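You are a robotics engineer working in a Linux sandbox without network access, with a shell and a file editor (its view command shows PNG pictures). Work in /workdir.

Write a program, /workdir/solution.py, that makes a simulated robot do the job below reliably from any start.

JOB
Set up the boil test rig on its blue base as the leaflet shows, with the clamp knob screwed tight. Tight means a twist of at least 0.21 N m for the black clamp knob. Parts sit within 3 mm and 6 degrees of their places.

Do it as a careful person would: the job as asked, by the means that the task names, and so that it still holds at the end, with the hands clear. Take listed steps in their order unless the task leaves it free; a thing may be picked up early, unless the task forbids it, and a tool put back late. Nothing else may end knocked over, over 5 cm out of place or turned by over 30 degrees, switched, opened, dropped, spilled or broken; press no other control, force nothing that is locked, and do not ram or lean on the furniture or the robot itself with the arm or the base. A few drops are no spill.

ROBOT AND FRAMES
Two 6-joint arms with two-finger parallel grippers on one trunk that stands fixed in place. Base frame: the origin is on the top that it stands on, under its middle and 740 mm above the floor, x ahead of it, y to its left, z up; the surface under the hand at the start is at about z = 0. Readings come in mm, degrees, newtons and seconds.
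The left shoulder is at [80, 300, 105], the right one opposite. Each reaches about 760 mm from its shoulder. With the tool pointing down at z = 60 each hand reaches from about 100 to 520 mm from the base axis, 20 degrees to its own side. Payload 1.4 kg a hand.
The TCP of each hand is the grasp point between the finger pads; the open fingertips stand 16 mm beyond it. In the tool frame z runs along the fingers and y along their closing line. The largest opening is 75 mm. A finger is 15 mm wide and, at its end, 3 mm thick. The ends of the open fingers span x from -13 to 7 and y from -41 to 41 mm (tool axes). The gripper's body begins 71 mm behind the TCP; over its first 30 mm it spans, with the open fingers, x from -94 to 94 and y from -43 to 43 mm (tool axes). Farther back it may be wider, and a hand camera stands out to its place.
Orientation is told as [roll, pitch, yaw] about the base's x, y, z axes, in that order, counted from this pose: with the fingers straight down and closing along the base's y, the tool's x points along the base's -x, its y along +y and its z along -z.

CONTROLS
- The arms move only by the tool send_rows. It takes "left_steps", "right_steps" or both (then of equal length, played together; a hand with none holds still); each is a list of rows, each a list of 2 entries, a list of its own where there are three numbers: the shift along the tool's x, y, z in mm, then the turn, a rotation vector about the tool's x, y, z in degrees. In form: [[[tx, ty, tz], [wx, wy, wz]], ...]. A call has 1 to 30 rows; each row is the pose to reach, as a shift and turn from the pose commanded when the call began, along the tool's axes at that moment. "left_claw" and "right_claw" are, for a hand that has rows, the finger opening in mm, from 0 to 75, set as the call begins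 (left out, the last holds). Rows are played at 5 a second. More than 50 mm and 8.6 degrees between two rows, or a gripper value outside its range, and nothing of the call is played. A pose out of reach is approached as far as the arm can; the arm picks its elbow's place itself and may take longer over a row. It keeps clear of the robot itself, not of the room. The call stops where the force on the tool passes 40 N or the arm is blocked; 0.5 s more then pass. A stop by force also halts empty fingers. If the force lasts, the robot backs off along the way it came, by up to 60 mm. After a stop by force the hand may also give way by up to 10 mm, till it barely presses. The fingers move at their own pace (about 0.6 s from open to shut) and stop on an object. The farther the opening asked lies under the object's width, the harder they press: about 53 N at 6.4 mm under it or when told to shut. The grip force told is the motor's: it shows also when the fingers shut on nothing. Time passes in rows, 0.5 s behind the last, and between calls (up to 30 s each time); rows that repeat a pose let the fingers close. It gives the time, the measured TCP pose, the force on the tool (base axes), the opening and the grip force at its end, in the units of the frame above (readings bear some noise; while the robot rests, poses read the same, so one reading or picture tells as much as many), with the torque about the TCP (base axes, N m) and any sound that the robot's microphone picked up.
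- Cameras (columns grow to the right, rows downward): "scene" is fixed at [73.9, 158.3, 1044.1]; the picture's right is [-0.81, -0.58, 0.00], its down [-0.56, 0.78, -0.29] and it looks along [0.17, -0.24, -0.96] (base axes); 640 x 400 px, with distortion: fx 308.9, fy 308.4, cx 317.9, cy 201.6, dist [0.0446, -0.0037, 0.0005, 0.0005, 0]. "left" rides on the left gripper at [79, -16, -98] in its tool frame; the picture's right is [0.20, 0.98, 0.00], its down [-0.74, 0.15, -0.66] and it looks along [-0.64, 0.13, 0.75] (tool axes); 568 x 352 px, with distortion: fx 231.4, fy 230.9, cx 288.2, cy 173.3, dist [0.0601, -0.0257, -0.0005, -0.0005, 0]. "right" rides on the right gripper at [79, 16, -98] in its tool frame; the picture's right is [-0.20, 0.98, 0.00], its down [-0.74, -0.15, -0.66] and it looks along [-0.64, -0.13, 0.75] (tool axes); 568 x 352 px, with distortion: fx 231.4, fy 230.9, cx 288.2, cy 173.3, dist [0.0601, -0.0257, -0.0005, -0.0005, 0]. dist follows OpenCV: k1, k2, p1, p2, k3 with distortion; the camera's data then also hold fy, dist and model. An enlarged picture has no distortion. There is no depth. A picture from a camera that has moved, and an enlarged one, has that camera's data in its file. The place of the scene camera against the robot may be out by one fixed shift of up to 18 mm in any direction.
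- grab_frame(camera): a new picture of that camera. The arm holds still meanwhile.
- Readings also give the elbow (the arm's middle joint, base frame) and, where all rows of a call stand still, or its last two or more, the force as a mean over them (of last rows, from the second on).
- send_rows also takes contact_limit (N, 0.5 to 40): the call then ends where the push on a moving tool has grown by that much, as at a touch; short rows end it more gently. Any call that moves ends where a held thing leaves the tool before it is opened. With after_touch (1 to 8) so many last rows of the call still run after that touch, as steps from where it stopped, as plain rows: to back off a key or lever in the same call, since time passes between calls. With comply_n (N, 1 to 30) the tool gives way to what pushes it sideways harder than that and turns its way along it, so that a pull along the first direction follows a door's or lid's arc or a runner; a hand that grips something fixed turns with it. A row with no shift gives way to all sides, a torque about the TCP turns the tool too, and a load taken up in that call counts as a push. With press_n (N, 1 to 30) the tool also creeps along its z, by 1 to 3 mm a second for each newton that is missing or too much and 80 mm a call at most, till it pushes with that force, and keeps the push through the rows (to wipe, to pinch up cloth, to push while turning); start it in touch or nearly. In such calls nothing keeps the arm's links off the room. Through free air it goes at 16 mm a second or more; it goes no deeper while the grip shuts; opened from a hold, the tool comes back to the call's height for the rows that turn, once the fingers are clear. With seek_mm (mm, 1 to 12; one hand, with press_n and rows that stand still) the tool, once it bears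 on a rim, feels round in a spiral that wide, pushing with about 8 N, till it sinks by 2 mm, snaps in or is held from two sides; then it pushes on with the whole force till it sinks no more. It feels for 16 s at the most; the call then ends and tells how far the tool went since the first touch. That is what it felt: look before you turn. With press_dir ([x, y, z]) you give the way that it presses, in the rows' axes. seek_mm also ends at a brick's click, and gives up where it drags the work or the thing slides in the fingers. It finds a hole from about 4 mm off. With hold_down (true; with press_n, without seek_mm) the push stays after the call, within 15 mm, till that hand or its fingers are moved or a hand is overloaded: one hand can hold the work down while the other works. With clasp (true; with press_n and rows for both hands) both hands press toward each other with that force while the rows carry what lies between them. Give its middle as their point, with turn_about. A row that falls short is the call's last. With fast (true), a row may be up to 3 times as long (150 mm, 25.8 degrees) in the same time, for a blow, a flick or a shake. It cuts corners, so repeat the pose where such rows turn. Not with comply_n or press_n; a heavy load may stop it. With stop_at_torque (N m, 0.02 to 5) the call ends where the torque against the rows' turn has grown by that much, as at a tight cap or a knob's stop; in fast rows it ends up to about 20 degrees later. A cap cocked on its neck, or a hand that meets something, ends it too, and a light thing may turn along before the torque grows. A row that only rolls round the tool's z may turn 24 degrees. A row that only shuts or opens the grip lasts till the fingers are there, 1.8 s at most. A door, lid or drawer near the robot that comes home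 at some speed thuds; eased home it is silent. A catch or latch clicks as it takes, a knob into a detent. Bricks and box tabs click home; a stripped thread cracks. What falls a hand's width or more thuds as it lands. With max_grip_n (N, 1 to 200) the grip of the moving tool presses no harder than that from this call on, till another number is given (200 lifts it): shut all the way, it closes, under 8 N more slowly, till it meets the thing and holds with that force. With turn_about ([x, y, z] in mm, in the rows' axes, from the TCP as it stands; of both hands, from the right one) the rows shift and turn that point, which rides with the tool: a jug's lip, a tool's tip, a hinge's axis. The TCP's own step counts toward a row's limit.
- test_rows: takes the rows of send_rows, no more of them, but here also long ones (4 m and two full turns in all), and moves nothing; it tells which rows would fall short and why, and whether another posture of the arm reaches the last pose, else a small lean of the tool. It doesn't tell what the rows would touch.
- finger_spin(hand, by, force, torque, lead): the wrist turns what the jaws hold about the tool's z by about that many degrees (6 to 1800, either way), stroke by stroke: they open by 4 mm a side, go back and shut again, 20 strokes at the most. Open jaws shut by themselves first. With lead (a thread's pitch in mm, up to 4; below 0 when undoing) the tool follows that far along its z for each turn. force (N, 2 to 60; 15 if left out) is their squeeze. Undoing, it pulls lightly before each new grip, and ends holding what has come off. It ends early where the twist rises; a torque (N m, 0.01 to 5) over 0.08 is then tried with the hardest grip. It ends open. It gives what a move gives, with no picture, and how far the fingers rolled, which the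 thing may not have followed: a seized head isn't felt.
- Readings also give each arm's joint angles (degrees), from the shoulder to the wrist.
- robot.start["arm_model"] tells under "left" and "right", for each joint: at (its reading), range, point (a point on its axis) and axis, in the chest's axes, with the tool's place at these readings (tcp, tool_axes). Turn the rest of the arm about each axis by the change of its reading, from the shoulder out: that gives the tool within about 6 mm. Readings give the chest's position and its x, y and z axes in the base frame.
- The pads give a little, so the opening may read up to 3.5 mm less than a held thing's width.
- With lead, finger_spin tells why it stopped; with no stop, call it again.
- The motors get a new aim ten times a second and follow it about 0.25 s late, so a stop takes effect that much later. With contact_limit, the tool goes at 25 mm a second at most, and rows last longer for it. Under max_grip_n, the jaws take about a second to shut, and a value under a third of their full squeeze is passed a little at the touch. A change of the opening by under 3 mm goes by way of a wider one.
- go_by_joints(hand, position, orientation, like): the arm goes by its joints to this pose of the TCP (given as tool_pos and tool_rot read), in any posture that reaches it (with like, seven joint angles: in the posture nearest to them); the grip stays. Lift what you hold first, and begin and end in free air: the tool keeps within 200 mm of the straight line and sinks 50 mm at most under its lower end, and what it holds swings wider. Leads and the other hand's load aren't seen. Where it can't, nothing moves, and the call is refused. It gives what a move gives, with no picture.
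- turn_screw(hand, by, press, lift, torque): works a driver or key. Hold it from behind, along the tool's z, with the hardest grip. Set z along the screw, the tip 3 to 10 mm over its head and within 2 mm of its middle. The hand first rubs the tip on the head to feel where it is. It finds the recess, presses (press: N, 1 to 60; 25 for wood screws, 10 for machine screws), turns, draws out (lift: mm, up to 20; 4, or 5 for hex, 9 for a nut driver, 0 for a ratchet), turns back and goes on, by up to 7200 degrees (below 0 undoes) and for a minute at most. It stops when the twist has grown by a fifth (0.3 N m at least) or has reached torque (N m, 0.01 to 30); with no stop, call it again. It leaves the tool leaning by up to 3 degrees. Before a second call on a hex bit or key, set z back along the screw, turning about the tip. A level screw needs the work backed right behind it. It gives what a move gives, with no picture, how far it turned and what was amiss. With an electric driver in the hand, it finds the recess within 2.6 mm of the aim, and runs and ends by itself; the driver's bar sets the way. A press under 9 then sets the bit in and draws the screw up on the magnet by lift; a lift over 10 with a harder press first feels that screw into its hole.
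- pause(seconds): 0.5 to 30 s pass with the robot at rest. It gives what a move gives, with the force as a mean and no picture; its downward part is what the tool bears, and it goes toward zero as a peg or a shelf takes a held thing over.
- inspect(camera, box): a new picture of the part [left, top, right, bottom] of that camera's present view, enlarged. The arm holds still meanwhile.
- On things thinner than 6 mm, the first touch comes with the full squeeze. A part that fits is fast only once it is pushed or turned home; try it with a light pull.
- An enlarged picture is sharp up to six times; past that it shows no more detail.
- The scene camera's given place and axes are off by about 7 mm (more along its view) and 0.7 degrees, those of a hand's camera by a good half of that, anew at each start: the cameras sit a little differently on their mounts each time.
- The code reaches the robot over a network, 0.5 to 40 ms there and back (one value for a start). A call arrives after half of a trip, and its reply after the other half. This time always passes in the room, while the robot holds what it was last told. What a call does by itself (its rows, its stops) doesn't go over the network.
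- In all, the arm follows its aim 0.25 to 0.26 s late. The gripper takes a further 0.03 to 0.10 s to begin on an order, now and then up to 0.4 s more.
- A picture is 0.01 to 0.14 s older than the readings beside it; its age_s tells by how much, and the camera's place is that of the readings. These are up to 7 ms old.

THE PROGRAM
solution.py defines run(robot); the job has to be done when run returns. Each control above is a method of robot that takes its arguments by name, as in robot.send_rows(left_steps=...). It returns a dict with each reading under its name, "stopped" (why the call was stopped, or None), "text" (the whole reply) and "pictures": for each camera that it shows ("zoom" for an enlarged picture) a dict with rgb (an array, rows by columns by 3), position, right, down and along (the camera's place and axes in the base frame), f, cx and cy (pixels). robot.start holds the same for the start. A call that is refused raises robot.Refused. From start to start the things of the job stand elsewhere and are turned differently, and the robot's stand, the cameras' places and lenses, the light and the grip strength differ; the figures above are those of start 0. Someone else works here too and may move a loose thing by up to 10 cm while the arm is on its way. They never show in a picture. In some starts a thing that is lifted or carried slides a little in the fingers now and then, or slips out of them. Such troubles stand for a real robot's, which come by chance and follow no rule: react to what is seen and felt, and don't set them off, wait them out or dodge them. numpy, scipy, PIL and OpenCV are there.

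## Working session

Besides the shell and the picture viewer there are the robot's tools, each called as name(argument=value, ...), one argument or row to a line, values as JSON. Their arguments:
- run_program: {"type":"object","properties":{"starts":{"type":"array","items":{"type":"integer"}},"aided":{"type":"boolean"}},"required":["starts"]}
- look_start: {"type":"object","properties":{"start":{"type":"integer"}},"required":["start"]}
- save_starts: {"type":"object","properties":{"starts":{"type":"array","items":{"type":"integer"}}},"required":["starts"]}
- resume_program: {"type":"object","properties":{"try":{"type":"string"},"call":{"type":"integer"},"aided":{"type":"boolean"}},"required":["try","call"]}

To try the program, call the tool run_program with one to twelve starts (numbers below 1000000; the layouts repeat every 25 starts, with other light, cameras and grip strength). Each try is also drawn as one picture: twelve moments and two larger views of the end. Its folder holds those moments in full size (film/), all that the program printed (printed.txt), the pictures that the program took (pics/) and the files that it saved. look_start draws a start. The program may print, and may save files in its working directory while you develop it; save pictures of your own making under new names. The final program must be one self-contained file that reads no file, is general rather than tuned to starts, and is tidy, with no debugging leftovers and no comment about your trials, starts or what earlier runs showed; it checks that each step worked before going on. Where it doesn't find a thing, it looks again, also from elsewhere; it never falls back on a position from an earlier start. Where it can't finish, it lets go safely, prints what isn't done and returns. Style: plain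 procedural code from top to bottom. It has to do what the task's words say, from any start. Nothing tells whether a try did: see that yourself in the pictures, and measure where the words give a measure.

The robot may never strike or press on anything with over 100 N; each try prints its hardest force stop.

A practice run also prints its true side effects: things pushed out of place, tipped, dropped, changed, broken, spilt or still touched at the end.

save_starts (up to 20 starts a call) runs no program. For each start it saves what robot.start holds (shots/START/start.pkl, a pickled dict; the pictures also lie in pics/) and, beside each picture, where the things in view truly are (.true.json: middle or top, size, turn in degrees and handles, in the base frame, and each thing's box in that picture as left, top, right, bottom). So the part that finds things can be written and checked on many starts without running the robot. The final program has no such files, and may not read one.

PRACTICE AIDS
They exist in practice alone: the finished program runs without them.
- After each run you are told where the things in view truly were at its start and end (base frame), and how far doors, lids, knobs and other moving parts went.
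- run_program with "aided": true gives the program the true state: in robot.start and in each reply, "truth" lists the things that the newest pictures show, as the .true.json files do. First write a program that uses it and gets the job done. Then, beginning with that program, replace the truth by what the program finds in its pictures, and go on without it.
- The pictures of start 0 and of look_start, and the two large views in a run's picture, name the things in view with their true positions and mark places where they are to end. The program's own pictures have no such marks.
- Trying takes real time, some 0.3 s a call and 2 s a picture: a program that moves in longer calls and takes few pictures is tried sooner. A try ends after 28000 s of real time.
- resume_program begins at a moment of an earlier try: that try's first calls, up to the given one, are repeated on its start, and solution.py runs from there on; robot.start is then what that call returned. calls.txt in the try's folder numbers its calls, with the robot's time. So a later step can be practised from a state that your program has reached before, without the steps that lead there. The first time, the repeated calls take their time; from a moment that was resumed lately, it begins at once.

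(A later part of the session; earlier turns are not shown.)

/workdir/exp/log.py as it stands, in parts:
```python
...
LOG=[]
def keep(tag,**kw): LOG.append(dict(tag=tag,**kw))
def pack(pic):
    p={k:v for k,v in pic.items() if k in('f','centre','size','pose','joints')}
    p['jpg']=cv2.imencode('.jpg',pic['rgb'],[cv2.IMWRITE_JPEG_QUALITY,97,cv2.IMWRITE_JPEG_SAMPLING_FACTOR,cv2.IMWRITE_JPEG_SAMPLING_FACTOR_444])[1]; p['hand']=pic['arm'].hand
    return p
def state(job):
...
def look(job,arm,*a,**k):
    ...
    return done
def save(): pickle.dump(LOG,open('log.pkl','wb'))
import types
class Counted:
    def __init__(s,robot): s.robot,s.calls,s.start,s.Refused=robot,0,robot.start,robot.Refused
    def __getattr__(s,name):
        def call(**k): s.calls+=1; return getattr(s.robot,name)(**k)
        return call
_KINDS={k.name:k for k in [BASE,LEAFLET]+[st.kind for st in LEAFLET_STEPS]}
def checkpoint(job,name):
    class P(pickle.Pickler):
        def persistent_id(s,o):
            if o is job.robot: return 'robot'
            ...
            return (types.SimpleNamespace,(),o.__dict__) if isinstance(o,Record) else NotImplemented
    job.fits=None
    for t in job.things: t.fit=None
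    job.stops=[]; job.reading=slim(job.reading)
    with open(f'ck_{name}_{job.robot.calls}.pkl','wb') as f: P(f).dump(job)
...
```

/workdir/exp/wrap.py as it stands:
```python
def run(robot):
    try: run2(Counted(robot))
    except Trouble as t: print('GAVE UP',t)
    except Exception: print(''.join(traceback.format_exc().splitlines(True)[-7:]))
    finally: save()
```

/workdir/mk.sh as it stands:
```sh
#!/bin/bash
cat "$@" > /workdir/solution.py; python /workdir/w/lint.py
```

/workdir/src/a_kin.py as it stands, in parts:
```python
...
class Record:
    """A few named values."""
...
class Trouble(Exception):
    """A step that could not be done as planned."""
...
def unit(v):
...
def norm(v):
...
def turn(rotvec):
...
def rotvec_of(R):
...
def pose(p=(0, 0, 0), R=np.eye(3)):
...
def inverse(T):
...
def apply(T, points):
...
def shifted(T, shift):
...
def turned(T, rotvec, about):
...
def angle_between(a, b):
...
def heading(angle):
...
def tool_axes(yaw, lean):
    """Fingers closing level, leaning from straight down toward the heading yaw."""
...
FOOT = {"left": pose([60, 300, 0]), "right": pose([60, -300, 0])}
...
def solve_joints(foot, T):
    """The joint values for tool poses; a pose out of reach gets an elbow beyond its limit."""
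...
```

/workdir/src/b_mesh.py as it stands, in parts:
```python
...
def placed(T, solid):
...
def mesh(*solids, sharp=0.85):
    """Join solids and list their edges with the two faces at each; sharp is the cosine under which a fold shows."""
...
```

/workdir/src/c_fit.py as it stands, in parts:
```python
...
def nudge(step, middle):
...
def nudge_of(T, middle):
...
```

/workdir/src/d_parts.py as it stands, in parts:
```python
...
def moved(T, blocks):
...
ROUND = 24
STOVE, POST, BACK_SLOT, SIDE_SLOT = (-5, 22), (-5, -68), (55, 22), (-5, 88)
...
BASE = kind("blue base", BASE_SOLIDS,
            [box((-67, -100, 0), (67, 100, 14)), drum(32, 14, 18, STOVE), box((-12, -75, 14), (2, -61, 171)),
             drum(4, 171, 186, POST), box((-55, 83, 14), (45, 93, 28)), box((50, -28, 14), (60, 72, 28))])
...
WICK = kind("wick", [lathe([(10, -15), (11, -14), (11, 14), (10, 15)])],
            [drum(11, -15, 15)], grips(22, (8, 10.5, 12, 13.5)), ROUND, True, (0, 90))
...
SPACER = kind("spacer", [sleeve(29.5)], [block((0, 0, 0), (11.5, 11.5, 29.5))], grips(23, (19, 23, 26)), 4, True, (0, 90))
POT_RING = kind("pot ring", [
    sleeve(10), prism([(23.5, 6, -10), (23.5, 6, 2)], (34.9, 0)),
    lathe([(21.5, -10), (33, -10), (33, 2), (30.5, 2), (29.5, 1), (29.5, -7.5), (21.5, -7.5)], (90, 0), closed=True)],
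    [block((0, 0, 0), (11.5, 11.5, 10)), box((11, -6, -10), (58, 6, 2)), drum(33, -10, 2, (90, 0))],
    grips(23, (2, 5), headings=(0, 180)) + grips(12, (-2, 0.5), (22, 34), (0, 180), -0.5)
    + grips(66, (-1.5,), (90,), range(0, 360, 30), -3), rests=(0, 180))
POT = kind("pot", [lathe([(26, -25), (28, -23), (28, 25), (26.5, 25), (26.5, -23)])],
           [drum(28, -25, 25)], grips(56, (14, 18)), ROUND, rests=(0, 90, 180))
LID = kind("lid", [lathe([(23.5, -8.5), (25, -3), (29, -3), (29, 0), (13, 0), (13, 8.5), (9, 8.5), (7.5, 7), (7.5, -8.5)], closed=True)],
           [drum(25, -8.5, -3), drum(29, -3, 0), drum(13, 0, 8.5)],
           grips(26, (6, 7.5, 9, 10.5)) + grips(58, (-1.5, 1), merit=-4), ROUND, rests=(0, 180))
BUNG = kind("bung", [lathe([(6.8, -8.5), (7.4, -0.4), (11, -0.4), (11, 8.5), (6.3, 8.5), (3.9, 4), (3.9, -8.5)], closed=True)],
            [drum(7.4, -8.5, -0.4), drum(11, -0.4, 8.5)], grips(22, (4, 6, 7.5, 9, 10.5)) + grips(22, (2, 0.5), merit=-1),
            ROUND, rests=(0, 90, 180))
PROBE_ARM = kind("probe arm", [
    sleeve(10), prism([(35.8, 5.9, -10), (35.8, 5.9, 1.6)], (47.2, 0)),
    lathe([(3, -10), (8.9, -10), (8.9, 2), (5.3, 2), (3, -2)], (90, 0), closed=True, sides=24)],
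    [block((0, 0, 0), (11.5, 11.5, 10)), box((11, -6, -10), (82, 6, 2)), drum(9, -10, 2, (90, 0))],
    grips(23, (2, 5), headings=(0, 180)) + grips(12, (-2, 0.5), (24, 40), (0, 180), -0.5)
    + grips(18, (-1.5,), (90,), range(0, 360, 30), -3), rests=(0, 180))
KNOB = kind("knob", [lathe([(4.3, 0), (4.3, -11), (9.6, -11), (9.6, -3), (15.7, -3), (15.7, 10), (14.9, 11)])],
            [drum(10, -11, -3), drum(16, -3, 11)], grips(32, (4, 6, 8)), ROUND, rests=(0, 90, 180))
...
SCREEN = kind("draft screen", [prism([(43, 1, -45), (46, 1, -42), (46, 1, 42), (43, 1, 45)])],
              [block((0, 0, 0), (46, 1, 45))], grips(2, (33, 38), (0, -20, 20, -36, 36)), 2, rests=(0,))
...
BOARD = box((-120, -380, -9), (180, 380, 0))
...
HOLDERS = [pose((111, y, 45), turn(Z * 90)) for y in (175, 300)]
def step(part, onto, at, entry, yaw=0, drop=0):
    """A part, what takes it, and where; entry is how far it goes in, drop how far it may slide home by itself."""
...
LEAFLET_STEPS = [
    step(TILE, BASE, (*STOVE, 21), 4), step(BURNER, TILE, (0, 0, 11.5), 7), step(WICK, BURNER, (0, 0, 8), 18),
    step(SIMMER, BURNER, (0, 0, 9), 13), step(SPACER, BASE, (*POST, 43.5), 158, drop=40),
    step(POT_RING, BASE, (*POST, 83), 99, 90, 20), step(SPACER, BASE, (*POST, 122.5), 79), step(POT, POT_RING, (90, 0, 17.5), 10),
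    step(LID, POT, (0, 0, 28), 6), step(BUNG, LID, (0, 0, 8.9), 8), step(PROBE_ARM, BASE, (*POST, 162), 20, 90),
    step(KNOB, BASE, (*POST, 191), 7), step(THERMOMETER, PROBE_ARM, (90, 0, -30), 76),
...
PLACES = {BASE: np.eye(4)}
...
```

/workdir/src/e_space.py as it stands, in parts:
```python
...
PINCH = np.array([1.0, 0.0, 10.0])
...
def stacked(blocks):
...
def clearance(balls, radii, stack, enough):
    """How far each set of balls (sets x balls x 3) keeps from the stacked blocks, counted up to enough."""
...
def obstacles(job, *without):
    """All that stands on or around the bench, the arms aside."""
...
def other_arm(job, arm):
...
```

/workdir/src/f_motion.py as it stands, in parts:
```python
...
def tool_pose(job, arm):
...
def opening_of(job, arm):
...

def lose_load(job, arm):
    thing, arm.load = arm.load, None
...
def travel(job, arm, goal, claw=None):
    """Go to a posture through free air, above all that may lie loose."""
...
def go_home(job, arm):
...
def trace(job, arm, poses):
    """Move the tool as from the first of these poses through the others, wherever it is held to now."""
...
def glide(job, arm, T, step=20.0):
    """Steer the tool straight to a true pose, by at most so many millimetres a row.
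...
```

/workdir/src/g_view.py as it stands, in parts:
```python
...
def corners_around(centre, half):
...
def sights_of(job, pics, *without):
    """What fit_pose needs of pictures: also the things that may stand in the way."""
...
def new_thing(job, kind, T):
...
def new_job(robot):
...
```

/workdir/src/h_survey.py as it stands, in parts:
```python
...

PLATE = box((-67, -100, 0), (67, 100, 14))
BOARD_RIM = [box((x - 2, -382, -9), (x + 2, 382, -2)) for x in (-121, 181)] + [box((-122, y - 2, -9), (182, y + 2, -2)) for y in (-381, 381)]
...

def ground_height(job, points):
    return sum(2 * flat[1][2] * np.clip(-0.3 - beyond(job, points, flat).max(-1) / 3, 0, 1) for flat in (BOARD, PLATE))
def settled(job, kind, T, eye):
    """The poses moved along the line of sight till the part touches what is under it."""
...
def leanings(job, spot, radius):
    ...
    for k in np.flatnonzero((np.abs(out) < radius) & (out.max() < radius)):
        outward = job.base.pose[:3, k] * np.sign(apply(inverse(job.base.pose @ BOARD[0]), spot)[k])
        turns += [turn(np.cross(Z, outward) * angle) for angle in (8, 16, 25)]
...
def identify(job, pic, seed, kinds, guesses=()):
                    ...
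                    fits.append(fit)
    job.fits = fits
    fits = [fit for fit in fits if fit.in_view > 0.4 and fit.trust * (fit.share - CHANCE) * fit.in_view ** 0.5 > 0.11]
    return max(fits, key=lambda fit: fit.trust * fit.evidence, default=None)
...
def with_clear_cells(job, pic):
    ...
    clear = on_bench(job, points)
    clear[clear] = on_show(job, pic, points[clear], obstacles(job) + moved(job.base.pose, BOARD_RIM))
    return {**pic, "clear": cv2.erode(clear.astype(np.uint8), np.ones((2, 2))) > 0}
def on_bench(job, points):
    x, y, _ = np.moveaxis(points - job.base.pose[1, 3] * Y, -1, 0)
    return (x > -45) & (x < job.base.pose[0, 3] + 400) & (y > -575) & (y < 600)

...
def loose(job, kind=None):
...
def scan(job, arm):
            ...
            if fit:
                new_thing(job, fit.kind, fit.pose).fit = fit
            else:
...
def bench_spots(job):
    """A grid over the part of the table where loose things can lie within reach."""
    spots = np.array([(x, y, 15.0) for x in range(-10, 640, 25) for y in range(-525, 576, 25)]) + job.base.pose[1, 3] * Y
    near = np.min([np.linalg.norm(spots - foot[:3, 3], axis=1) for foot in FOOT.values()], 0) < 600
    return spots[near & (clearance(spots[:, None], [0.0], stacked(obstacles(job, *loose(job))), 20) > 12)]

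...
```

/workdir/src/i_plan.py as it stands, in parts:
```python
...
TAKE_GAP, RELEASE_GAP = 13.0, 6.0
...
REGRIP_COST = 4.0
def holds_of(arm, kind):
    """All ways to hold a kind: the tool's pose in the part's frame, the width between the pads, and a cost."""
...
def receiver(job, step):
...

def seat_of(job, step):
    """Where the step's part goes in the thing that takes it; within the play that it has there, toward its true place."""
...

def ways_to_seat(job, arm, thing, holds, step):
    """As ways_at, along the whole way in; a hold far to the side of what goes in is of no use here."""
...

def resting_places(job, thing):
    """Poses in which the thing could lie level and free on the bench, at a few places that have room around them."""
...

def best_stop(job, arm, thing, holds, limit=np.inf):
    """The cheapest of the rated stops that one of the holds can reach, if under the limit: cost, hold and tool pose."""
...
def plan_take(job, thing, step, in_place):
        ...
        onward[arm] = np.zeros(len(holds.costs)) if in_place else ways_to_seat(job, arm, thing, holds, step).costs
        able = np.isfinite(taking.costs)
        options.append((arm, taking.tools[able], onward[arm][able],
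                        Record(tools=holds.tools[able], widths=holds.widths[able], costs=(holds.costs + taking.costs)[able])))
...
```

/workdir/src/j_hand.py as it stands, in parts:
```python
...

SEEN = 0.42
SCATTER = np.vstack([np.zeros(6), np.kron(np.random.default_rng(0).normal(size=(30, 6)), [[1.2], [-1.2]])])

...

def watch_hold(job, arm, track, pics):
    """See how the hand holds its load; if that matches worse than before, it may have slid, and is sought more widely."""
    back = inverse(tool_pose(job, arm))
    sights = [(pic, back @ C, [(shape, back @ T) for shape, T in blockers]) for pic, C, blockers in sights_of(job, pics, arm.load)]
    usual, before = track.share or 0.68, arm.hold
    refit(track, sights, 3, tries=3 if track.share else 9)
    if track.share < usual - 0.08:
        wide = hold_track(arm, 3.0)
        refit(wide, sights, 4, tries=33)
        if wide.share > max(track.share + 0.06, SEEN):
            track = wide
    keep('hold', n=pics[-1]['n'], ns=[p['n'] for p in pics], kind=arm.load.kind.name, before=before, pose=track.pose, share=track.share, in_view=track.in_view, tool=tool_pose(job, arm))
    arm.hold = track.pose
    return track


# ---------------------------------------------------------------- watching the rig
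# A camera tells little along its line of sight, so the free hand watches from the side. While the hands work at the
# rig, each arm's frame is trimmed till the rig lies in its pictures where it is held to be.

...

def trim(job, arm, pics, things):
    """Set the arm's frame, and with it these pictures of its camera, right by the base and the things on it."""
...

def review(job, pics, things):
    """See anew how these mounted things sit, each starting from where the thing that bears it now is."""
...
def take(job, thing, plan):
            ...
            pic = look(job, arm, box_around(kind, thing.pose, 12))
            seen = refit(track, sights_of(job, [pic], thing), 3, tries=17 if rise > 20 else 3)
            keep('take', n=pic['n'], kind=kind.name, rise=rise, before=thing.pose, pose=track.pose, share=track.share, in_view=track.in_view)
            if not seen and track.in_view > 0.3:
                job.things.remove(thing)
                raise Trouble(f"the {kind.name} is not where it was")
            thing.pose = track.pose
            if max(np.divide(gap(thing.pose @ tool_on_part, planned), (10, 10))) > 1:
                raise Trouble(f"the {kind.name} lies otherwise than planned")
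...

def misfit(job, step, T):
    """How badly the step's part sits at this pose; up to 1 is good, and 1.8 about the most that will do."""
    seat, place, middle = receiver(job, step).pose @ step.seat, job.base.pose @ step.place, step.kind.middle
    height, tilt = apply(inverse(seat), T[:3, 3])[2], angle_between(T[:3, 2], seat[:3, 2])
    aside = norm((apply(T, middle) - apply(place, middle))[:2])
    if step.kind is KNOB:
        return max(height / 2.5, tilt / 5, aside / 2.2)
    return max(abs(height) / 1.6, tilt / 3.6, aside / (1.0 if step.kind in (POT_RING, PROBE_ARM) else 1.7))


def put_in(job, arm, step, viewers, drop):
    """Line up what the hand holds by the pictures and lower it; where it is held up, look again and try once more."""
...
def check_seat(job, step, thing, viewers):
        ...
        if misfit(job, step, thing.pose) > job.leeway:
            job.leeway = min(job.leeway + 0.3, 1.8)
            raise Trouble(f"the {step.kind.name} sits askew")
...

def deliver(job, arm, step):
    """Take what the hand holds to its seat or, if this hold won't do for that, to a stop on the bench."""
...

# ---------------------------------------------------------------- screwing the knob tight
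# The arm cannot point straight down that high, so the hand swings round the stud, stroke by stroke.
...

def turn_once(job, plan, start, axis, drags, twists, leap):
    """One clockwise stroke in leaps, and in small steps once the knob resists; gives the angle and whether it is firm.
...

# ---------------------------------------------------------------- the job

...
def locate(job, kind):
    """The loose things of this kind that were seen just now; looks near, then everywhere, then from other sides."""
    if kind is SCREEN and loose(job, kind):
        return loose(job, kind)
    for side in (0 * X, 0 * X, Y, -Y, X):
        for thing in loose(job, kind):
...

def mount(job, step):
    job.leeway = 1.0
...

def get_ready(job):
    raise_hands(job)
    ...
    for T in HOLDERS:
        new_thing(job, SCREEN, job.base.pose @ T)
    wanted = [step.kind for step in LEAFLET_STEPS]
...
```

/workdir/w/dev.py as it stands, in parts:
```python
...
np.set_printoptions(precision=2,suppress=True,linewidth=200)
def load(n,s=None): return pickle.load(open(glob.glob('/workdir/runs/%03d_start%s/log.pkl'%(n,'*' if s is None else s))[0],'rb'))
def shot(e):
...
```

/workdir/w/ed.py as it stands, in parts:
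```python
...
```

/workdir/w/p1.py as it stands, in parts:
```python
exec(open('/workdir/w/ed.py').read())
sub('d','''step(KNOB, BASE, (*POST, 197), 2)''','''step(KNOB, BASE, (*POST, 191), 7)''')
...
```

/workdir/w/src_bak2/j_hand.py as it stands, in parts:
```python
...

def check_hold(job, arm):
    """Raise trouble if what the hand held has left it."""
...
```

```bash
cd /workdir; python - <<'E'
exec(open('/workdir/w/ed.py').read())
# --- survey: bench frame, plate open to view after a setback
cut('h','PLATE = box','def ground_height','''PLATE = BASE.blocks[0]


def beyond(job, points, flat):
    """How far the points lie outside the board or the plate, along its x and y."""
    return np.abs(apply(inverse((job.bench if flat is BOARD else job.base.pose) @ flat[0]), points)[..., :2]) - flat[1][:2]


def rim_of(flat):
    P, half, _ = flat
    return [(shifted(P, side * (half + 1) * axis - Z), half * (1 - axis) + 2 * axis - Z, 0.0) for axis in (X, Y) for side in (-1, 1)]


def known_blocks(job, *without):
    """All that is accounted for; after a setback a part may have come to lie on the plate, so only its rim is."""
    if not job.setbacks:
        return obstacles(job, *without)
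    return obstacles(job, job.base, *without) + moved(job.base.pose, BASE.blocks[1:] + rim_of(PLATE))


''')
sub('h','outward = job.base.pose[:3, k] * np.sign(apply(inverse(job.base.pose @ BOARD[0]), spot)[k])','outward = job.bench[:3, k] * np.sign(apply(inverse(job.bench @ BOARD[0]), spot)[k])')
sub('h','obstacles(job) + moved(job.base.pose, BOARD_RIM))','known_blocks(job) + moved(job.bench, rim_of(BOARD)))')
sub('h','''points - job.base.pose[1, 3] * Y, -1, 0)
    return (x > -45) & (x < job.base.pose[0, 3] + 400)''','''points - job.bench[1, 3] * Y, -1, 0)
    return (x > -45) & (x < job.bench[0, 3] + 400)''')
sub('h','''range(-525, 576, 25)]) + job.base.pose[1, 3] * Y
''','''range(-525, 576, 25)]) + job.bench[1, 3] * Y
    spots[:, 2] = np.maximum(ground_height(job, spots) + 6, 15)
''')
sub('h','stacked(obstacles(job, *loose(job))), 20) > 12)]','stacked(known_blocks(job, *loose(job))), 20) > 12)]')
sub('h','    job.fits = fits\n','')
sub('h','new_thing(job, fit.kind, fit.pose).fit = fit','new_thing(job, fit.kind, fit.pose)')
# --- plans
cut('i','def seat_of(','def ways_to_seat','''def place_of(job, step):
    """Where the step's part belongs for now; till it is clamped, the pot ring droops with all that it bears."""
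    if step.kind not in (POT, LID, BUNG):
        return job.base.pose @ step.place
    level = job.base.pose @ PLACES[POT_RING]
    ring = next(thing for thing in job.mounted if thing.kind is POT_RING)
    droop = rotvec_of((inverse(level) @ ring.pose)[:3, :3]) * Y
    return level @ pose(R=turn(droop)) @ inverse(PLACES[POT_RING]) @ step.place


def seat_of(job, step):
    """Where the step's part goes in the thing that takes it; within the play that it has there, toward its true place."""
    on, place = receiver(job, step).pose @ step.seat, place_of(job, step)
    way = (place[:3, 3] - on[:3, 3]) * [1, 1, 0]
    return pose(on[:3, 3] + unit(way) * min(norm(way), 0.6), place[:3, :3])


''')
cut('i','def resting_places(','def best_stop','''def free_places(job, thing, turns):
    """The thing in these turns on level bench, at a few spots that have room around them."""
    kind, stack, spots = thing.kind, stacked(obstacles(job, thing)), bench_spots(job)
    liking = clearance(spots[:, None], [0.0], stack, kind.radius + 45) - np.abs(spots[:, 0] - 270) / 5 - np.abs(spots[:, 1]) / 8
    liking += job.dice.uniform(0, 6 * job.setbacks, len(spots)) - 100 * (np.abs(beyond(job, spots, BOARD).max(1)) < 25)
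    places = []
    for _ in range(8):
        spot = spots[liking.argmax()]
        liking -= 1000 * (np.linalg.norm(spots - spot, axis=1) < 100)
        poses = settled(job, kind, pose(spot - turns @ kind.middle, turns), spot + 1e5 * Z)
        skins = apply(poses, kind.skin)
        places += list(poses[(np.ptp(ground_height(job, skins), axis=1) < 0.5) & (clearance(skins, [0.0], stack, 20) > 14)])
    return places


def rate_stops(job, thing, onward):
    """Poses at which to let the thing go on the bench, each with what it costs to go on from there, cheapest first.

    It may be let go tilted, to tip into its rest: a little if it can lie on its side, steeply if it is flat and upside down.
    """
    kind, stops = thing.kind, []
    angles = (12,) if 90 in kind.rests else (35, 55) if thing.pose[2, 2] < 0 else ()
    axes = [heading(h) for h in range(0, 360, 30 if len(kind.same) >= ROUND else 90)]
    for T in free_places(job, thing, kind.lies[::4][kind.lies[::4, 2, 2] > -0.1]) if kind is not SCREEN else []:
        cost = min((ways_at(job, arm, thing, holds_of(arm, kind), T, slant=0.1).costs + holds_of(arm, kind).costs + costs).min()
                   for arm, costs in onward.items())
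        cost = REGRIP_COST + min(cost, 25 + abs(T[1, 3]) / 100 + job.dice.uniform(0, 3))
        tilted = [(angle, T @ pose(R=turn(axis * angle))) for angle in angles for axis in axes if abs(T[2, :3] @ axis) < 0.1]
        stops += [(cost, T)] + [(cost + 1 + angle / 24, settled(job, kind, leaning, T[:3, 3] + 1e5 * Z)) for angle, leaning in tilted]
    return sorted(stops, key=lambda stop: stop[0])


''')
sub('i','''        able = np.isfinite(taking.costs)
''','''        taking.costs += job.dice.uniform(0, min(job.setbacks, 5) / 2, len(taking.costs))
        able = np.isfinite(taking.costs)
''')
# --- hand
cut('j','def watch_hold(','# ---------------------------------------------------------------- watching the rig','''def watch_hold(job, arm, track, pics):
    """See how the hand holds its load; if that matches worse than before, it may have slid, and is sought more widely."""
    back = inverse(tool_pose(job, arm))
    sights = [(pic, back @ C, [(shape, back @ T) for shape, T in blockers]) for pic, C, blockers in sights_of(job, pics, arm.load)]
    usual, before = track.share or 0.68, arm.hold
    refit(track, sights, 3, tries=3 if track.share else 9)
    for looseness, poor in ((3, usual - 0.08), (8, SEEN + 0.06)):
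        if track.share < poor:
            wide = hold_track(arm, looseness)
            refit(wide, sights, 4, tries=33)
            track = wide if wide.share > max(track.share + 0.06, SEEN) else track
    keep('hold', n=pics[-1]['n'], ns=[p['n'] for p in pics], kind=arm.load.kind.name, before=before, pose=track.pose, share=track.share, in_view=track.in_view, tool=tool_pose(job, arm))
    if missing(track) and arm.load.kind is SCREEN:
        lose_load(job, arm)
    arm.hold = track.pose
    return track


''')
sub('j','''SEEN = 0.42
''','''def missing(track):
    return track.share < SEEN and track.in_view > 0.3


SEEN = 0.42
''')
cut('j','def trim(','def review(','''def move_rig(job, shift):
    for thing in (job.base, *job.mounted):
        thing.pose = shift @ thing.pose


def trim(job, arm, pics, things):
    """Set the arm's frame, and with it these pictures of its camera, right by the base and the things on it.

    Where that matches badly, the base may have been pushed over the board.
    """
    back, sights = inverse(job.base.pose), sights_of(job, pics, job.base, *things)
    shape = mesh(*[placed(back @ thing.pose, solid) for thing in (job.base, *things) for solid in thing.kind.solids])
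    track = arm.rig or new_track(shape, job.base.pose, tool_pose(job, arm)[:3, 3], 2.0, (0.35, 0.35, 0.6))
    track.shape, track.pose = shape, job.base.pose
    refit(track, sights, 2.5 if arm.rig else 5, 1200)
    if track.share < 0.56 and track.in_view > 0.15:
        pushed = new_track(shape, job.base.pose, apply(job.base.pose, (*POST, 0)), (8, 8, 0.3), (0.1, 0.1, 7))
        if refit(pushed, sights, 6, 300, 41) and refit(pushed, sights, 2.5, 1200) and pushed.share > track.share + 0.08:
            print("   base pushed", np.round(nudge_of(back @ pushed.pose, np.zeros(3)), 1))
            return move_rig(job, pushed.pose @ back)
    arm.rig, shift = track, job.base.pose @ inverse(track.pose)
    arm.foot = shift @ arm.foot
    for pic in pics:
        pic["pose"] = shift @ pic["pose"]
    keep('trim', n=pics[0]['n'], hand=arm.hand, share=arm.rig.share, in_view=arm.rig.in_view, off=nudge_of(FOOT[arm.hand] @ inverse(arm.foot), apply(job.base.pose, (0, 0, 80))))


def end_trims(job):
    """Undo the trims. The base is loose, so half of what they agree on is taken for a move of its own."""
    middle = apply(job.base.pose, BASE.middle)
    seen = np.mean([nudge_of(FOOT[arm.hand] @ inverse(arm.foot), middle) for arm in job.arms.values()], 0)
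    move_rig(job, nudge(seen * (0.5, 0.5, 0, 0, 0, 0.5), middle))
    for arm in job.arms.values():
        arm.foot, arm.rig = FOOT[arm.hand], None


''')
sub('j','''            if not seen and track.in_view > 0.3:
''','''            if missing(track):
''')
sub('j','seen = refit(track, sights_of(job, [pic], thing)','refit(track, sights_of(job, [pic], thing)')
cut('j','def misfit(','def put_in','''def misfit(job, step, T):
    """How badly the step's part sits at this pose; up to 1 is good, and 1.35 about the most that will do."""
    seat = receiver(job, step).pose @ step.seat
    point = 90 * X if step.kind in (POT_RING, PROBE_ARM) else step.kind.middle
    height, tilt = apply(inverse(seat), T[:3, 3])[2], angle_between(T[:3, 2], seat[:3, 2])
    aside = norm((apply(T, point) - apply(place_of(job, step), point))[:2])
    return max((height if step.kind is KNOB else abs(height)) / 2.2, tilt / 4.5, aside / 2.2)


''')
sub('j','min(job.leeway + 0.3, 1.8)','min(job.leeway + 0.2, 1.6)')
sub('j','''            job.things.remove(thing)
            job.last_place = thing.pose[:3, 3]
            raise Trouble(f"the {step.kind.name} is not in its seat")
''','''            forget(job, thing, thing.pose[:3, 3], "is not in its seat")
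''')
sub('j','''                job.things.remove(thing)
                raise Trouble(f"the {kind.name} is not where it was")
''','''                forget(job, thing, apply(thing.pose, kind.middle), "is not where it was")
''')
cut('f','def lose_load','def check_hold','''def forget(job, thing, place, news):
    """The thing is gone; the search for it is to begin at this place."""
    job.things.remove(thing)
    job.last_place = place
    raise Trouble(f"the {thing.kind.name} {news}")


def lose_load(job, arm):
    thing, arm.load = arm.load, None
    forget(job, thing, apply(tool_pose(job, arm), PINCH) * (1, 1, 0), "slipped out of the fingers")


''')
sub('j','''forget(job, thing, thing.pose[:3, 3], "is not in its seat")''','''forget(job, thing, thing.pose[:3, 3] * (1, 1, 0), "is not in its seat")''')
cut('j','def deliver(','# ---------------------------------------------------------------- screwing','''def only_hold(arm):
    return Record(tools=inverse(arm.hold)[None], widths=np.array([arm.grip_width]), costs=np.zeros(1))


def put_aside(job, arm):
    """Set what the hand holds on the bench: at one of the rated stops or, failing these, just as it hangs."""
    thing = arm.load
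    tool = best_stop(job, arm, thing, only_hold(arm))[2]
    if tool is None:
        turns = np.array([tool_axes(yaw, 20) for yaw in range(0, 360, 45)]) @ arm.hold[:3, :3]
        job.stops = [(0.0, T) for T in free_places(job, thing, turns)]
        tool = best_stop(job, arm, thing, only_hold(arm))[2]
    if tool is None:
        raise Trouble(f"there is no place to set the {thing.kind.name} down")
    job.stops = []
    set_down(job, arm, tool)


def deliver(job, arm, step):
    """Take what the hand holds to its seat or, if this hold won't do for that, to a stop on the bench."""
    thing = arm.load
    check_hold(job, arm)
    track = watch_hold(job, arm, hold_track(arm), [look(job, arm, box_around(thing.kind, tool_pose(job, arm) @ arm.hold, 14))])
    now = tool_pose(job, arm) @ arm.hold
    if at_seat(job, step, now):
        return seat(job, arm, step, seat_of(job, step) @ inverse(as_seated(job, step, now)) @ tool_pose(job, arm), 0)
    ways = ways_to_seat(job, arm, thing, only_hold(arm), step)
    if ways.costs[0] < (np.inf if job.direct else REGRIP_COST) and not missing(track):
        return seat(job, arm, step, ways.tools[0], ways.left[0])
    if thing.kind is SCREEN:
        raise Trouble("the draft screen cannot reach its slot in this hold")
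    job.stops = job.stops or rate_stops(job, thing, {a: ways_to_seat(job, a, thing, holds_of(a, thing.kind), step).costs for a in job.arms.values()})
    put_aside(job, arm)


''')
cut('j','def turn_once(','# ---------------------------------------------------------------- the job','''def yielding(job, arm):
    """A level shift that takes off the hand's sideways push on what it grips; the base would slide under little."""
    force = np.multiply(job.reading[arm.hand + "_wrist_force"], (1, 1, 0))
    return 0.45 * unit(force) * np.clip(norm(force) - 1.0, 0, 8)


def turn_once(job, plan, axis, drags, twists, leap):
    """One clockwise stroke in leaps, and in small steps once the knob resists; gives the angle and whether it is firm.

    drags keeps what was felt at each angle before, which is the arm's own friction; twists keeps what went beyond it.
    """
    arm, angle, start = plan.arm, 0, tool_pose(job, plan.arm)
    while angle < plan.stroke:
        goal = min(angle + 4 if twists[-1] > 0.15 else (angle // leap + 1) * leap, plan.stroke)
        poses = np.array([turned(start, -Z * a, axis) for a in [*np.linspace(angle, goal, 1 + math.ceil((goal - angle) / 6)), goal]])
        done, angle = trace(job, arm, [poses[0], *shifted(poses[1:], yielding(job, arm))]), goal
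        felt, before = twist_felt(job, arm, axis), drags.setdefault(round(angle / 15), [USUAL_DRAG] * 2)
        twists.append(felt - np.median(before))
        keep('twist', angle=angle, felt=felt, net=twists[-1], force=job.reading[arm.hand + "_wrist_force"], off=apply(tool_pose(job, arm), PINCH) - axis)
        before += [felt] if twists[-1] < 0.1 else []
        if not done or np.mean(twists[-3:]) > FIRM_TWIST or min(twists[-7:]) > 0.7 * FIRM_TWIST:
            return angle, done
    return angle, False


def watch_knob(job, viewers, knob):
    """See how high the knob stands on the stud."""
    end_trims(job)
    pics = watch_rig(job, viewers, box_around(KNOB, knob.pose, 30), False)
    track = new_track(KNOB.shape, knob.pose, knob.pose[:3, 3], (0.4, 0.4, 1.5), 1.0)
    refit(track, sights_of(job, pics, knob), 2, tries=3)
    height = apply(inverse(job.base.pose), track.pose[:3, 3])[2]
    knob.pose = job.base.pose @ pose((*POST, height))
    keep('knob', n=pics[0]['n'], kind='knob', pose=track.pose, share=track.share, height=height, base=job.base.pose)
    if missing(track) and height > KNOB_DOWN + 5 and job.setbacks > 1:
        job.mounted.remove(knob)
        forget(job, knob, knob.pose[:3, 3] * (1, 1, 0), "has left the stud")
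    return height


def tighten(job, knob):
    """Turn the knob down its thread till it is home and resists firmly."""
    height = apply(inverse(job.base.pose), knob.pose[:3, 3])[2]
    knob.pose = job.base.pose @ pose((*POST, height))
    plan = plan_strokes(job, knob)
    arm, tool_on_knob, drags, twists = plan.arm, inverse(knob.pose) @ plan.tool, {}, [0.0] * 7
    print(f"{job.reading['time']:.0f} s strokes of {plan.stroke} {arm.hand} cost {plan.cost:.1f}")
    go_home(job, other_arm(job, arm))
    travel(job, arm, solve_joints(arm.foot, shifted(plan.tool, 25 * Z)), plan.width + TAKE_GAP)
    swept = [turned(shifted(plan.tool, rise * Z), -Z * a, knob.pose[:3, 3]) for rise in (-8, 20) for a in np.linspace(0, plan.stroke, 5)]
    viewers = post_witness(job, arm, apply(knob.pose, corners_around((0, 0, 0), (20, 20, 10))), swept)
    try:
        glide(job, arm, shifted(plan.tool, 14 * Z))
        strayed = 0.0
        for stroke in range(round(9 * 360 / plan.stroke)):
            if stroke % 3 == 0 or strayed > 2.2 or height < KNOB_DOWN + 2.5:
                height = watch_knob(job, viewers, knob)
            start, axis = knob.pose @ tool_on_knob, knob.pose[:3, 3]
            for _ in range(2 + (stroke == 0)):
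                glide(job, arm, start)
            set_claw(job, arm, 0)
            start = tool_pose(job, arm)
            if abs(opening_of(job, arm) - plan.width) > 4 or norm((apply(start, PINCH) - axis)[:2]) > 6:
                raise Trouble("the fingers missed the knob")
            axis = axis + start[:3, 1] * (start[:3, 1] @ (apply(start, PINCH) - axis))
            angle, firm = turn_once(job, plan, axis, drags, twists, 35 if height > KNOB_DOWN + 2.5 else 15)
            strayed = norm((apply(tool_pose(job, arm), PINCH) - knob.pose[:3, 3])[:2])
            set_claw(job, arm, plan.width + TAKE_GAP)
            if firm and height < KNOB_DOWN + 1.8:
                print(f"   tight after {stroke} strokes, height {height:.1f}", np.round(twists[-7:], 2))
                return
            strayed += 9 * firm
            trace(job, arm, [turned(start, -Z * a, axis) for a in np.linspace(angle, 0, 1 + math.ceil(angle / 7.5))])
    finally:
        set_claw(job, arm, plan.width + TAKE_GAP)
        lift(job, arm, shifted(tool_pose(job, arm), 25 * Z))
        end_trims(job)
    raise Trouble("the knob did not come tight")


''')
sub('j','''    if kind is SCREEN and loose(job, kind):
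        return loose(job, kind)
    for side in (0 * X, 0 * X, Y, -Y, X):''','''    if kind is SCREEN:
        return loose(job, kind) or [new_thing(job, SCREEN, job.bench @ T) for T in HOLDERS]
    for side in (0 * X, 0 * X, Y, -Y, X):''')
sub('j','new_thing(job, SCREEN, job.base.pose @ T)','new_thing(job, SCREEN, job.bench @ T)')
cut('j','def mount(','def get_ready','''def holders(job):
    return [arm for arm in job.arms.values() if arm.load]


def mount(job, step):
    """Carry out one step of the leaflet, starting afresh from how things stand after each setback."""
    job.setbacks, job.leeway = 0, 1.0
    for _ in range(18):
        try:
            if len(job.mounted) > LEAFLET_STEPS.index(step):
                if step.kind is KNOB:
                    tighten(job, job.mounted[-1])
                return
            if holders(job):
                deliver(job, holders(job)[0], step)
            else:
                fetch(job, step)
        except Trouble as trouble:
            job.setbacks += 1
            print("  !", trouble)
    raise Trouble(f"the {step.kind.name} could not be put in place")


''')
open('/workdir/src/j_hand.py','a').write('''

def withdraw(job):
    """Set down what a hand still holds, and take both hands away from the rig."""
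    for _ in range(3):
        for arm in job.arms.values():
            try:
                if arm.load:
                    put_aside(job, arm)
                go_home(job, arm)
            except Trouble as trouble:
                job.setbacks += 1
                print(trouble)
''')
E
cat > exp/e12.py <<'E'
def run2(robot):
    job=new_job(robot)
    try:
        get_ready(job)
        print(job.reading['time'],job.base.pose[:2,3],len(loose(job)))
        for i,st in enumerate(LEAFLET_STEPS):
            checkpoint(job,i); mount(job,st)
        print('ALL DONE')
    except Trouble as t: print('GAVE UP',t)
    withdraw(job)
    keep('end',state=state(job))
E
python - <<'E'
exec(open('/workdir/w/ed.py').read())
sub('/workdir/exp/log.py','cv2.IMWRITE_JPEG_QUALITY,97','cv2.IMWRITE_JPEG_QUALITY,93')
sub('/workdir/exp/log.py',"def save(): pickle.dump(LOG,open('log.pkl','wb'))","""def save():
    print('cpu %.0f'%time.process_time())
    for k in range(0,len(LOG),900): pickle.dump(LOG[k:k+900],open('log_%02d.pkl'%(k//900),'wb'))""")
sub('/workdir/exp/log.py',"def call(**k): s.calls+=1; return getattr(s.robot,name)(**k)","""def call(**k):
            s.calls+=1; r=getattr(s.robot,name)(**k)
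            if name=='send_rows' and (r['stopped'] or 'short by' in r['text']) or name=='go_by_joints' or 'heard' in r['text']:
                keep('said',call=s.calls,name=name,time=r.get('time'),text=' | '.join(x for x in r['text'].split('\\n') if not x.startswith(('left_','right_','chest','time','left joints','right joints'))))
            return r""")
sub('/workdir/exp/log.py',"""    job.fits=None
    for t in job.things: t.fit=None
""","")
sub('/workdir/w/dev.py',"def load(n,s=None): return pickle.load(open(glob.glob('/workdir/runs/%03d_start%s/log.pkl'%(n,'*' if s is None else s))[0],'rb'))","def load(n,s=None): return [e for f in sorted(glob.glob(glob.glob('/workdir/runs/%03d_start%s'%(n,'*' if s is None else s))[0]+'/log*.pkl')) for e in pickle.load(open(f,'rb'))]")
E
./mk.sh src/[a-j]_*.py exp/log.py exp/wrap.py exp/e12.py; python w/lint.py x; cat w/v29.py; sed -n 79,140p w/dev.py; df -h /workdir | tail -1; free -g | head -2
```

```text
unused: ['finger_beads', 'os', 'restore', 'run', 'tool_reading']
exec(open('dev.py').read())
XS=pickle.load(open('errs.pkl','rb'))
def base_of(s):
    for k in range(s%25,30,25):
      for f in glob.glob(f'/workdir/shots/{k}/pics/000_*.true.json'):
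        for t in json.load(open(f))['things']:
            if t['name']=='blue rig base': return pose((*t['centre'][:2],9))
    for k in range(s%25,30,25):
      for f in glob.glob(f'/workdir/shots/{k}/pics/000_*.true.json'):
        for t in json.load(open(f))['things']:
            if t['name']=='boil test rig board': return pose((t['centre'][0]-30,t['centre'][1],9))
    c=min((t['centre'] for t in truth(s) if t['kind']=='draft screen'),key=lambda c:c[1]); return pose((c[0]-111,c[1]-175,9))
LEAF={s:(T[1,3]-base_of(s)[1,3]) for s,T in pickle.load(open('leaf.pkl','rb')).items()}
def layout(s):
    job=new_job(Fake(s)); B=base_of(s); job.base=new_thing(job,BASE,B); job.leaflet=new_thing(job,LEAFLET,B@pose((205,LEAF.get(s,-30),-9)))
    for i,a in enumerate(job.arms.values()): a.error=XS[(2*s+i)%6]
    park_arms(job) if 'park_arms' in globals() else 0
    for t in truth(s):
        k=K[t['kind']]
        if k is SCREEN: continue
        R=turn(Z*t['yaw'])@turn(X*(0 if t['tilt']<45 else t['tilt']))
        T=settled(job,k,pose(t['centre']-R@k.middle,R),t['centre']+1e5*Z); new_thing(job,k,T)
    for T in HOLDERS: new_thing(job,SCREEN,B@T)
    return job
def safe(job,t,st):
    if len(loose(job,st.kind))<2: return 0
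    try: return plan_take(job,t,st).cost
    except Trouble: return 99
def lean_of(T): return math.degrees(math.atan2(-T[2,0],-T[2,2]))
if __name__=='__main__':
  for s in map(int,sys.argv[1:]):
    job=layout(s); out=[]
    for st in LEAFLET_STEPS:
        th=loose(job,st.kind); t0=time.time()
        if not th: th=[new_thing(job,st.kind,pose((200,0,50)))]; out.append(st.kind.name[:5]+' ?')
        else:
          try:
            th.sort(key=lambda t:safe(job,t,st)); p=plan_take(job,th[0],st); G=inverse(th[0].pose)@p.tool
            w=ways_to_seat(job,p.arm,th[0],Record(tools=G[None],widths=np.array([p.width])),st)
            out.append('%s %s%.0f/%.0f'%(st.kind.name[:5],p.arm.hand[0],lean_of(p.tool),p.cost)+('v%d'%w.left[0] if w.left[0] and p.direct else '')+(' V(%.0fs)'%(time.time()-t0) if not p.direct else ''))
          except Trouble as e: out.append(st.kind.name[:5]+' NONE(%.0fs)'%(time.time()-t0))
        th[0].pose=seat_of(job,st); th[0].seated=True
    print(s,job.base.pose[:2,3].astype(int),'|'.join(out),flush=True)
class Fake:
    """kinematic stand-in"""
    def __init__(s,n):
        s.start=pickle.load(open(f'/workdir/shots/{n}/start.pkl','rb')); s.r={k:v for k,v in s.start.items() if k!='pictures'}; s.calls=0
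    def send_rows(s,**k):
        for h in HANDS:
            if h+'_steps' in k:
                T0=tool_reading(h,s.r); prev=T0; assert len(k[h+'_steps'])<=30
                for t,w in k[h+'_steps']:
                    T=T0@pose(t,turn(w)); g=gap(prev,T); assert g[0]<50 and g[1]<8.6,g; prev=T
                s.r=dict(s.r); s.r[h+'_tool_pos']=T[:3,3]; s.r[h+'_tool_rot']=Rotation.from_matrix(T[:3,:3]@TOOL_DOWN).as_euler('xyz',degrees=True)
                q=solve_joints(FOOT[h],T); m=-1 if h=='left' else 1; s.r[h+'_joint angles']=[m*q[0],q[1],0,q[2]+90,q[3],m*q[4]+90,m*q[5]]
                if h+'_claw' in k: s.r[h+'_grip_width']=k[h+'_claw']
                s.r['time']+=0.2*len(k[h+'_steps'])+.55
        s.r['stopped']=None; return s.r
    def pause(s,seconds): s.r['time']+=seconds; return s.r
    def inspect(s,camera,box): return {'pictures':{'zoom':s.start['pictures'][camera]}}
def use(f): exec(open(f).read().split('\nif __name__')[0],globals())
import json
NAMES={'round heat tile':'heat tile','brass test burner':'burner','white wick roll':'wick','copper simmer ring':'simmer ring','black spacer':'spacer','red pot ring':'pot ring','small test pot':'pot','cork lid':'lid','orange probe bung':'bung','green probe arm':'probe arm','dial thermometer':'thermometer','draft screen':'draft screen','black clamp knob':'knob'}
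def truth(s):
    out={}
    for k in range(s%25,30,25):
      for f in glob.glob(f'/workdir/shots/{k}/pics/000_*.true.json'):
        for t in json.load(open(f))['things']:
            if t['name'] in NAMES and not any(o['name']==t['name'] and norm(np.subtract(o['centre'],t['centre']))<8 for o in out.values()): out[len(out)]=t
    return [dict(t,kind=NAMES[t['name']],centre=np.array(t['centre'])) for t in out.values()]
def mosaic(e):
    """one big picture from the tiles"""
    p=e['pic']; k=3; big=np.zeros((352*k,568*k,3),np.uint8); f=p['f']*k; c=(p['centre']+.5)*k-.5
    for t in e['tiles']:
        im=cv2.imdecode(t['jpg'],1); s=f/t['f']; M=np.array([[s,0,c[0]-s*t['centre'][0]],[0,s,c[1]-s*t['centre'][1]]])
        w=cv2.warpAffine(im,M,(568*k,352*k),flags=cv2.INTER_CUBIC,borderMode=cv2.BORDER_REPLICATE)
        m=cv2.dilate(cv2.warpAffine(np.ones(im.shape[:2],np.uint8),M,(568*k,352*k),flags=cv2.INTER_NEAREST),np.ones((3,3)))>0
        ref=cv2.resize(cv2.imdecode(p['jpg'],1),(568*k,352*k)); g=ref[m].mean(0)/w[m].mean(0)
        big[m]=np.clip(w[m]*g,0,255)
    return dict(rgb=big,f=f,centre=c)
def crop(big,box):
    l,t,r,b=np.array(box)*3.; s=568/(r-l)
    M=np.array([[s,0,-s*(l-.5)-.5],[0,s,-s*(t-.5)-.5]])
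    return dict(rgb=cv2.warpAffine(big['rgb'],M,(568,352),flags=cv2.INTER_CUBIC,borderMode=cv2.BORDER_REPLICATE),f=big['f']*s,cx=s*big['centre'][0]+M[0,2],cy=s*big['centre'][1]+M[1,2])
STARTS18=[0,2,5,9,10,11,12,14,16,18,21,23]
def job_at(s,e,known=True):
    """a job in the state of log entry e"""
    st=pickle.load(open(f'/workdir/shots/{s%25}/start.pkl','rb')); job=Record(reading=e['reading'],arms={},dice=np.random.default_rng(0))
    for h,a in e['state']['arms'].items():
        arm=Record(hand=h,error=a['error'],given_mount=a['given_mount'],load=None,hold=None); arm.foot=FOOT[h]; job.arms[h]=arm
    K={k.name:k for k in [BASE,LEAFLET]+PARTS}
    job.things=[Record(kind=K[n],pose=T,held=hd,seated=sd) for n,T,hd,sd in e['state']['things'] if T is not None]
    job.base,job.leaflet=job.things[:2]
    return job
PARTS=[st.kind for st in LEAFLET_STEPS]
K={k.name:k for k in [BASE,LEAFLET]+PARTS}
def emulate(job,e):
    """make look() cut its pictures from the mosaic of this log entry"""
    big=[]; wide=unpack(e); arm=job.arms[wide['hand']]; arm.lens={k:wide[k] for k in('f','centre','size')}; arm.bulge=0
    def inspect(camera,box):
        if box[2]-box[0]>560: return {'pictures':{'zoom':dict(rgb=wide['rgb'],f=wide['f'],cx=wide['centre'][0],cy=wide['centre'][1])}}
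        if not big: big.append(mosaic(e))
        return {'pictures':{'zoom':crop(big[0],box)}}
    job.robot=Record(inspect=inspect); return arm
def job_from(run,s,e=None,ck=None):
/dev/vda        252G  2.2G   80G   3% /
               total        used        free      shared  buff/cache   available
Mem:               3           0           3           0           0           3
```

```bash
cd /workdir/w; python - <<'E'
exec(open('/workdir/w/ed.py').read())
sub('/workdir/w/v29.py','job.base=new_thing(job,BASE,B);','job.base=new_thing(job,BASE,B); job.bench=B;')
sub('/workdir/w/v29.py','plan_take(job,t,st)','plan_take(job,t,st,False)')
sub('/workdir/w/v29.py','plan_take(job,th[0],st)','plan_take(job,th[0],st,False)')
sub('/workdir/w/v29.py','th[0].seated=True','th[0].seated=True; job.mounted.append(th[0])')
E
cat > v36.py <<'E'
exec(open('v29.py').read().split("if __name__")[0])
for s in map(int,sys.argv[1:]):
    job=layout(s)
    for st in LEAFLET_STEPS[:13]:
        th=loose(job,st.kind)
        if not th: th=[new_thing(job,st.kind,pose((200,0,50)))]
        t=th[0]; k=t.kind
        if k not in (WICK,SPACER):
            mid=apply(t.pose,k.middle); R=t.pose[:3,:3]@turn(X*180); t.pose=settled(job,k,pose(mid-R@k.middle,R),mid+1e5*Z); out=[]; t0=time.time()
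            for n in range(4):
                try: p=plan_take(job,t,st,False)
                except Trouble as e: out.append('NONE'); break
                out.append('%s%.0f/%.0f'%(p.arm.hand[0],lean_of(p.tool),p.cost))
                if p.direct: break
                p.arm.hold=inverse(p.tool)@t.pose; p.arm.grip_width=p.width
                tool=best_stop(job,p.arm,t,only_hold(p.arm))[2]; T=tool@p.arm.hold; tilt=angle_between(T[:3,2],Z); out.append('-> lean %.0f tilt %.0f'%(lean_of(tool),tilt))
                goal=0 if tilt<60 else 90
                ax=unit(np.cross(Z,T[:3,2])); mid=apply(T,k.middle); R=turn(ax*(goal-tilt))@T[:3,:3]; t.pose=settled(job,k,pose(mid-R@k.middle,R),mid+1e5*Z)
            print(s,k.name,' '.join(out),'(%.0fs)'%(time.time()-t0),flush=True)
        t.pose=seat_of(job,st); t.seated=True; job.mounted.append(t)
E
(timeout 560 python v29.py $(seq 0 24) > v29.txt 2>&1 &) ; timeout 560 python v36.py 0 3; sleep 5; cat v29.txt | cut -c1-330
```

```text
0 heat tile NONE (5s)
0 burner r-22/13 -> lean 56 tilt 102 l-30/3 (9s)
0 simmer ring NONE (4s)
0 pot ring NONE (3s)
0 pot r45/7 -> lean -45 tilt 90 l-0/2 (4s)
0 lid NONE (3s)
0 bung r38/15 -> lean -40 tilt 102 l-0/4 (14s)
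0 probe arm NONE (4s)
0 knob l45/14 -> lean -33 tilt 102 l-0/2 (9s)
0 thermometer r-7/9 -> lean -22 tilt 76 r-0/5 (4s)
3 heat tile NONE (3s)
3 burner l-30/14 -> lean 48 tilt 102 r-30/3 (8s)
3 simmer ring NONE (4s)
3 pot ring r53/20 -> lean -72 tilt 55 l45/4 (5s)
3 pot l-23/9 -> lean 56 tilt 102 r-38/2 (4s)
3 lid NONE (3s)
3 bung r38/15 -> lean -40 tilt 102 r-0/4 (14s)
3 probe arm l45/19 -> lean -80 tilt 55 r45/1 (5s)
3 knob r45/14 -> lean -33 tilt 102 r-8/2 (7s)
3 thermometer r22/6 -> lean 36 tilt 76 l-30/2 (4s)
0 [ 314 -120] heat  l23/3|burne l22/2|wick l23/3|simme l22/1|space r45/6v40|pot r r23/6 V(3s)|space r-15/9 V(4s)|pot r23/0|lid l30/3|bung r23/3|probe r-7/8 V(4s)|knob r38/1|therm r-8/4|draft l38/1|draft l38/1
1 [ 314 -120] heat  l23/3|burne l23/2|wick l23/3|simme l23/1|space r60/3v20|pot r r22/6 V(4s)|space NONE(4s)|pot l30/0|lid r45/4|bung r23/3|probe r-0/11 V(4s)|knob r30/1|therm r-38/4|draft l38/1|draft r53/1
2 [314  80] heat  l23/3|burne l22/2|wick l45/7|simme l23/1|space l60/3v20|pot r l45/6v20|space r45/1|pot r30/0|lid l22/3|bung l23/3|probe r30/6|knob r30/1|therm l30/3|draft l-23/3|draft r60/2
3 [314 180] heat  l23/3|burne l23/2|wick l23/3|simme l23/1|space r60/3v20|pot r l38/7 V(4s)|space l45/1|pot r53/2|lid l23/3|bung l23/3|probe r45/1|knob l45/1|therm r-23/3|draft l38/2|draft l7/4
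4 [314  80] heat  l23/3|burne r22/2|wick l23/3|simme l23/0|space r60/3v20|pot r r23/6 V(4s)|space r38/7|pot r30/0|lid l23/3|bung r30/3|probe r22/5 V(4s)|knob l30/0|therm l-30/3|draft l-23/3|draft r60/3
5 [314  80] heat  l23/3|burne l-30/6|wick l23/3|simme l23/1|space l60/3v20|pot r r30/7 V(4s)|space l45/1|pot l23/0|lid l23/3|bung l23/3|probe r38/5 V(4s)|knob r38/1|therm r-38/2|draft l-23/3|draft r60/2
6 [ 314 -120] heat  l23/3|burne l23/2|wick l23/3|simme l23/1|space r60/3v12|pot r r23/6 V(3s)|space r30/6|pot l30/0|lid r38/3|bung r23/3|probe r38/11 V(4s)|knob r38/1|therm r-38/3|draft l38/1|draft l38/1
```

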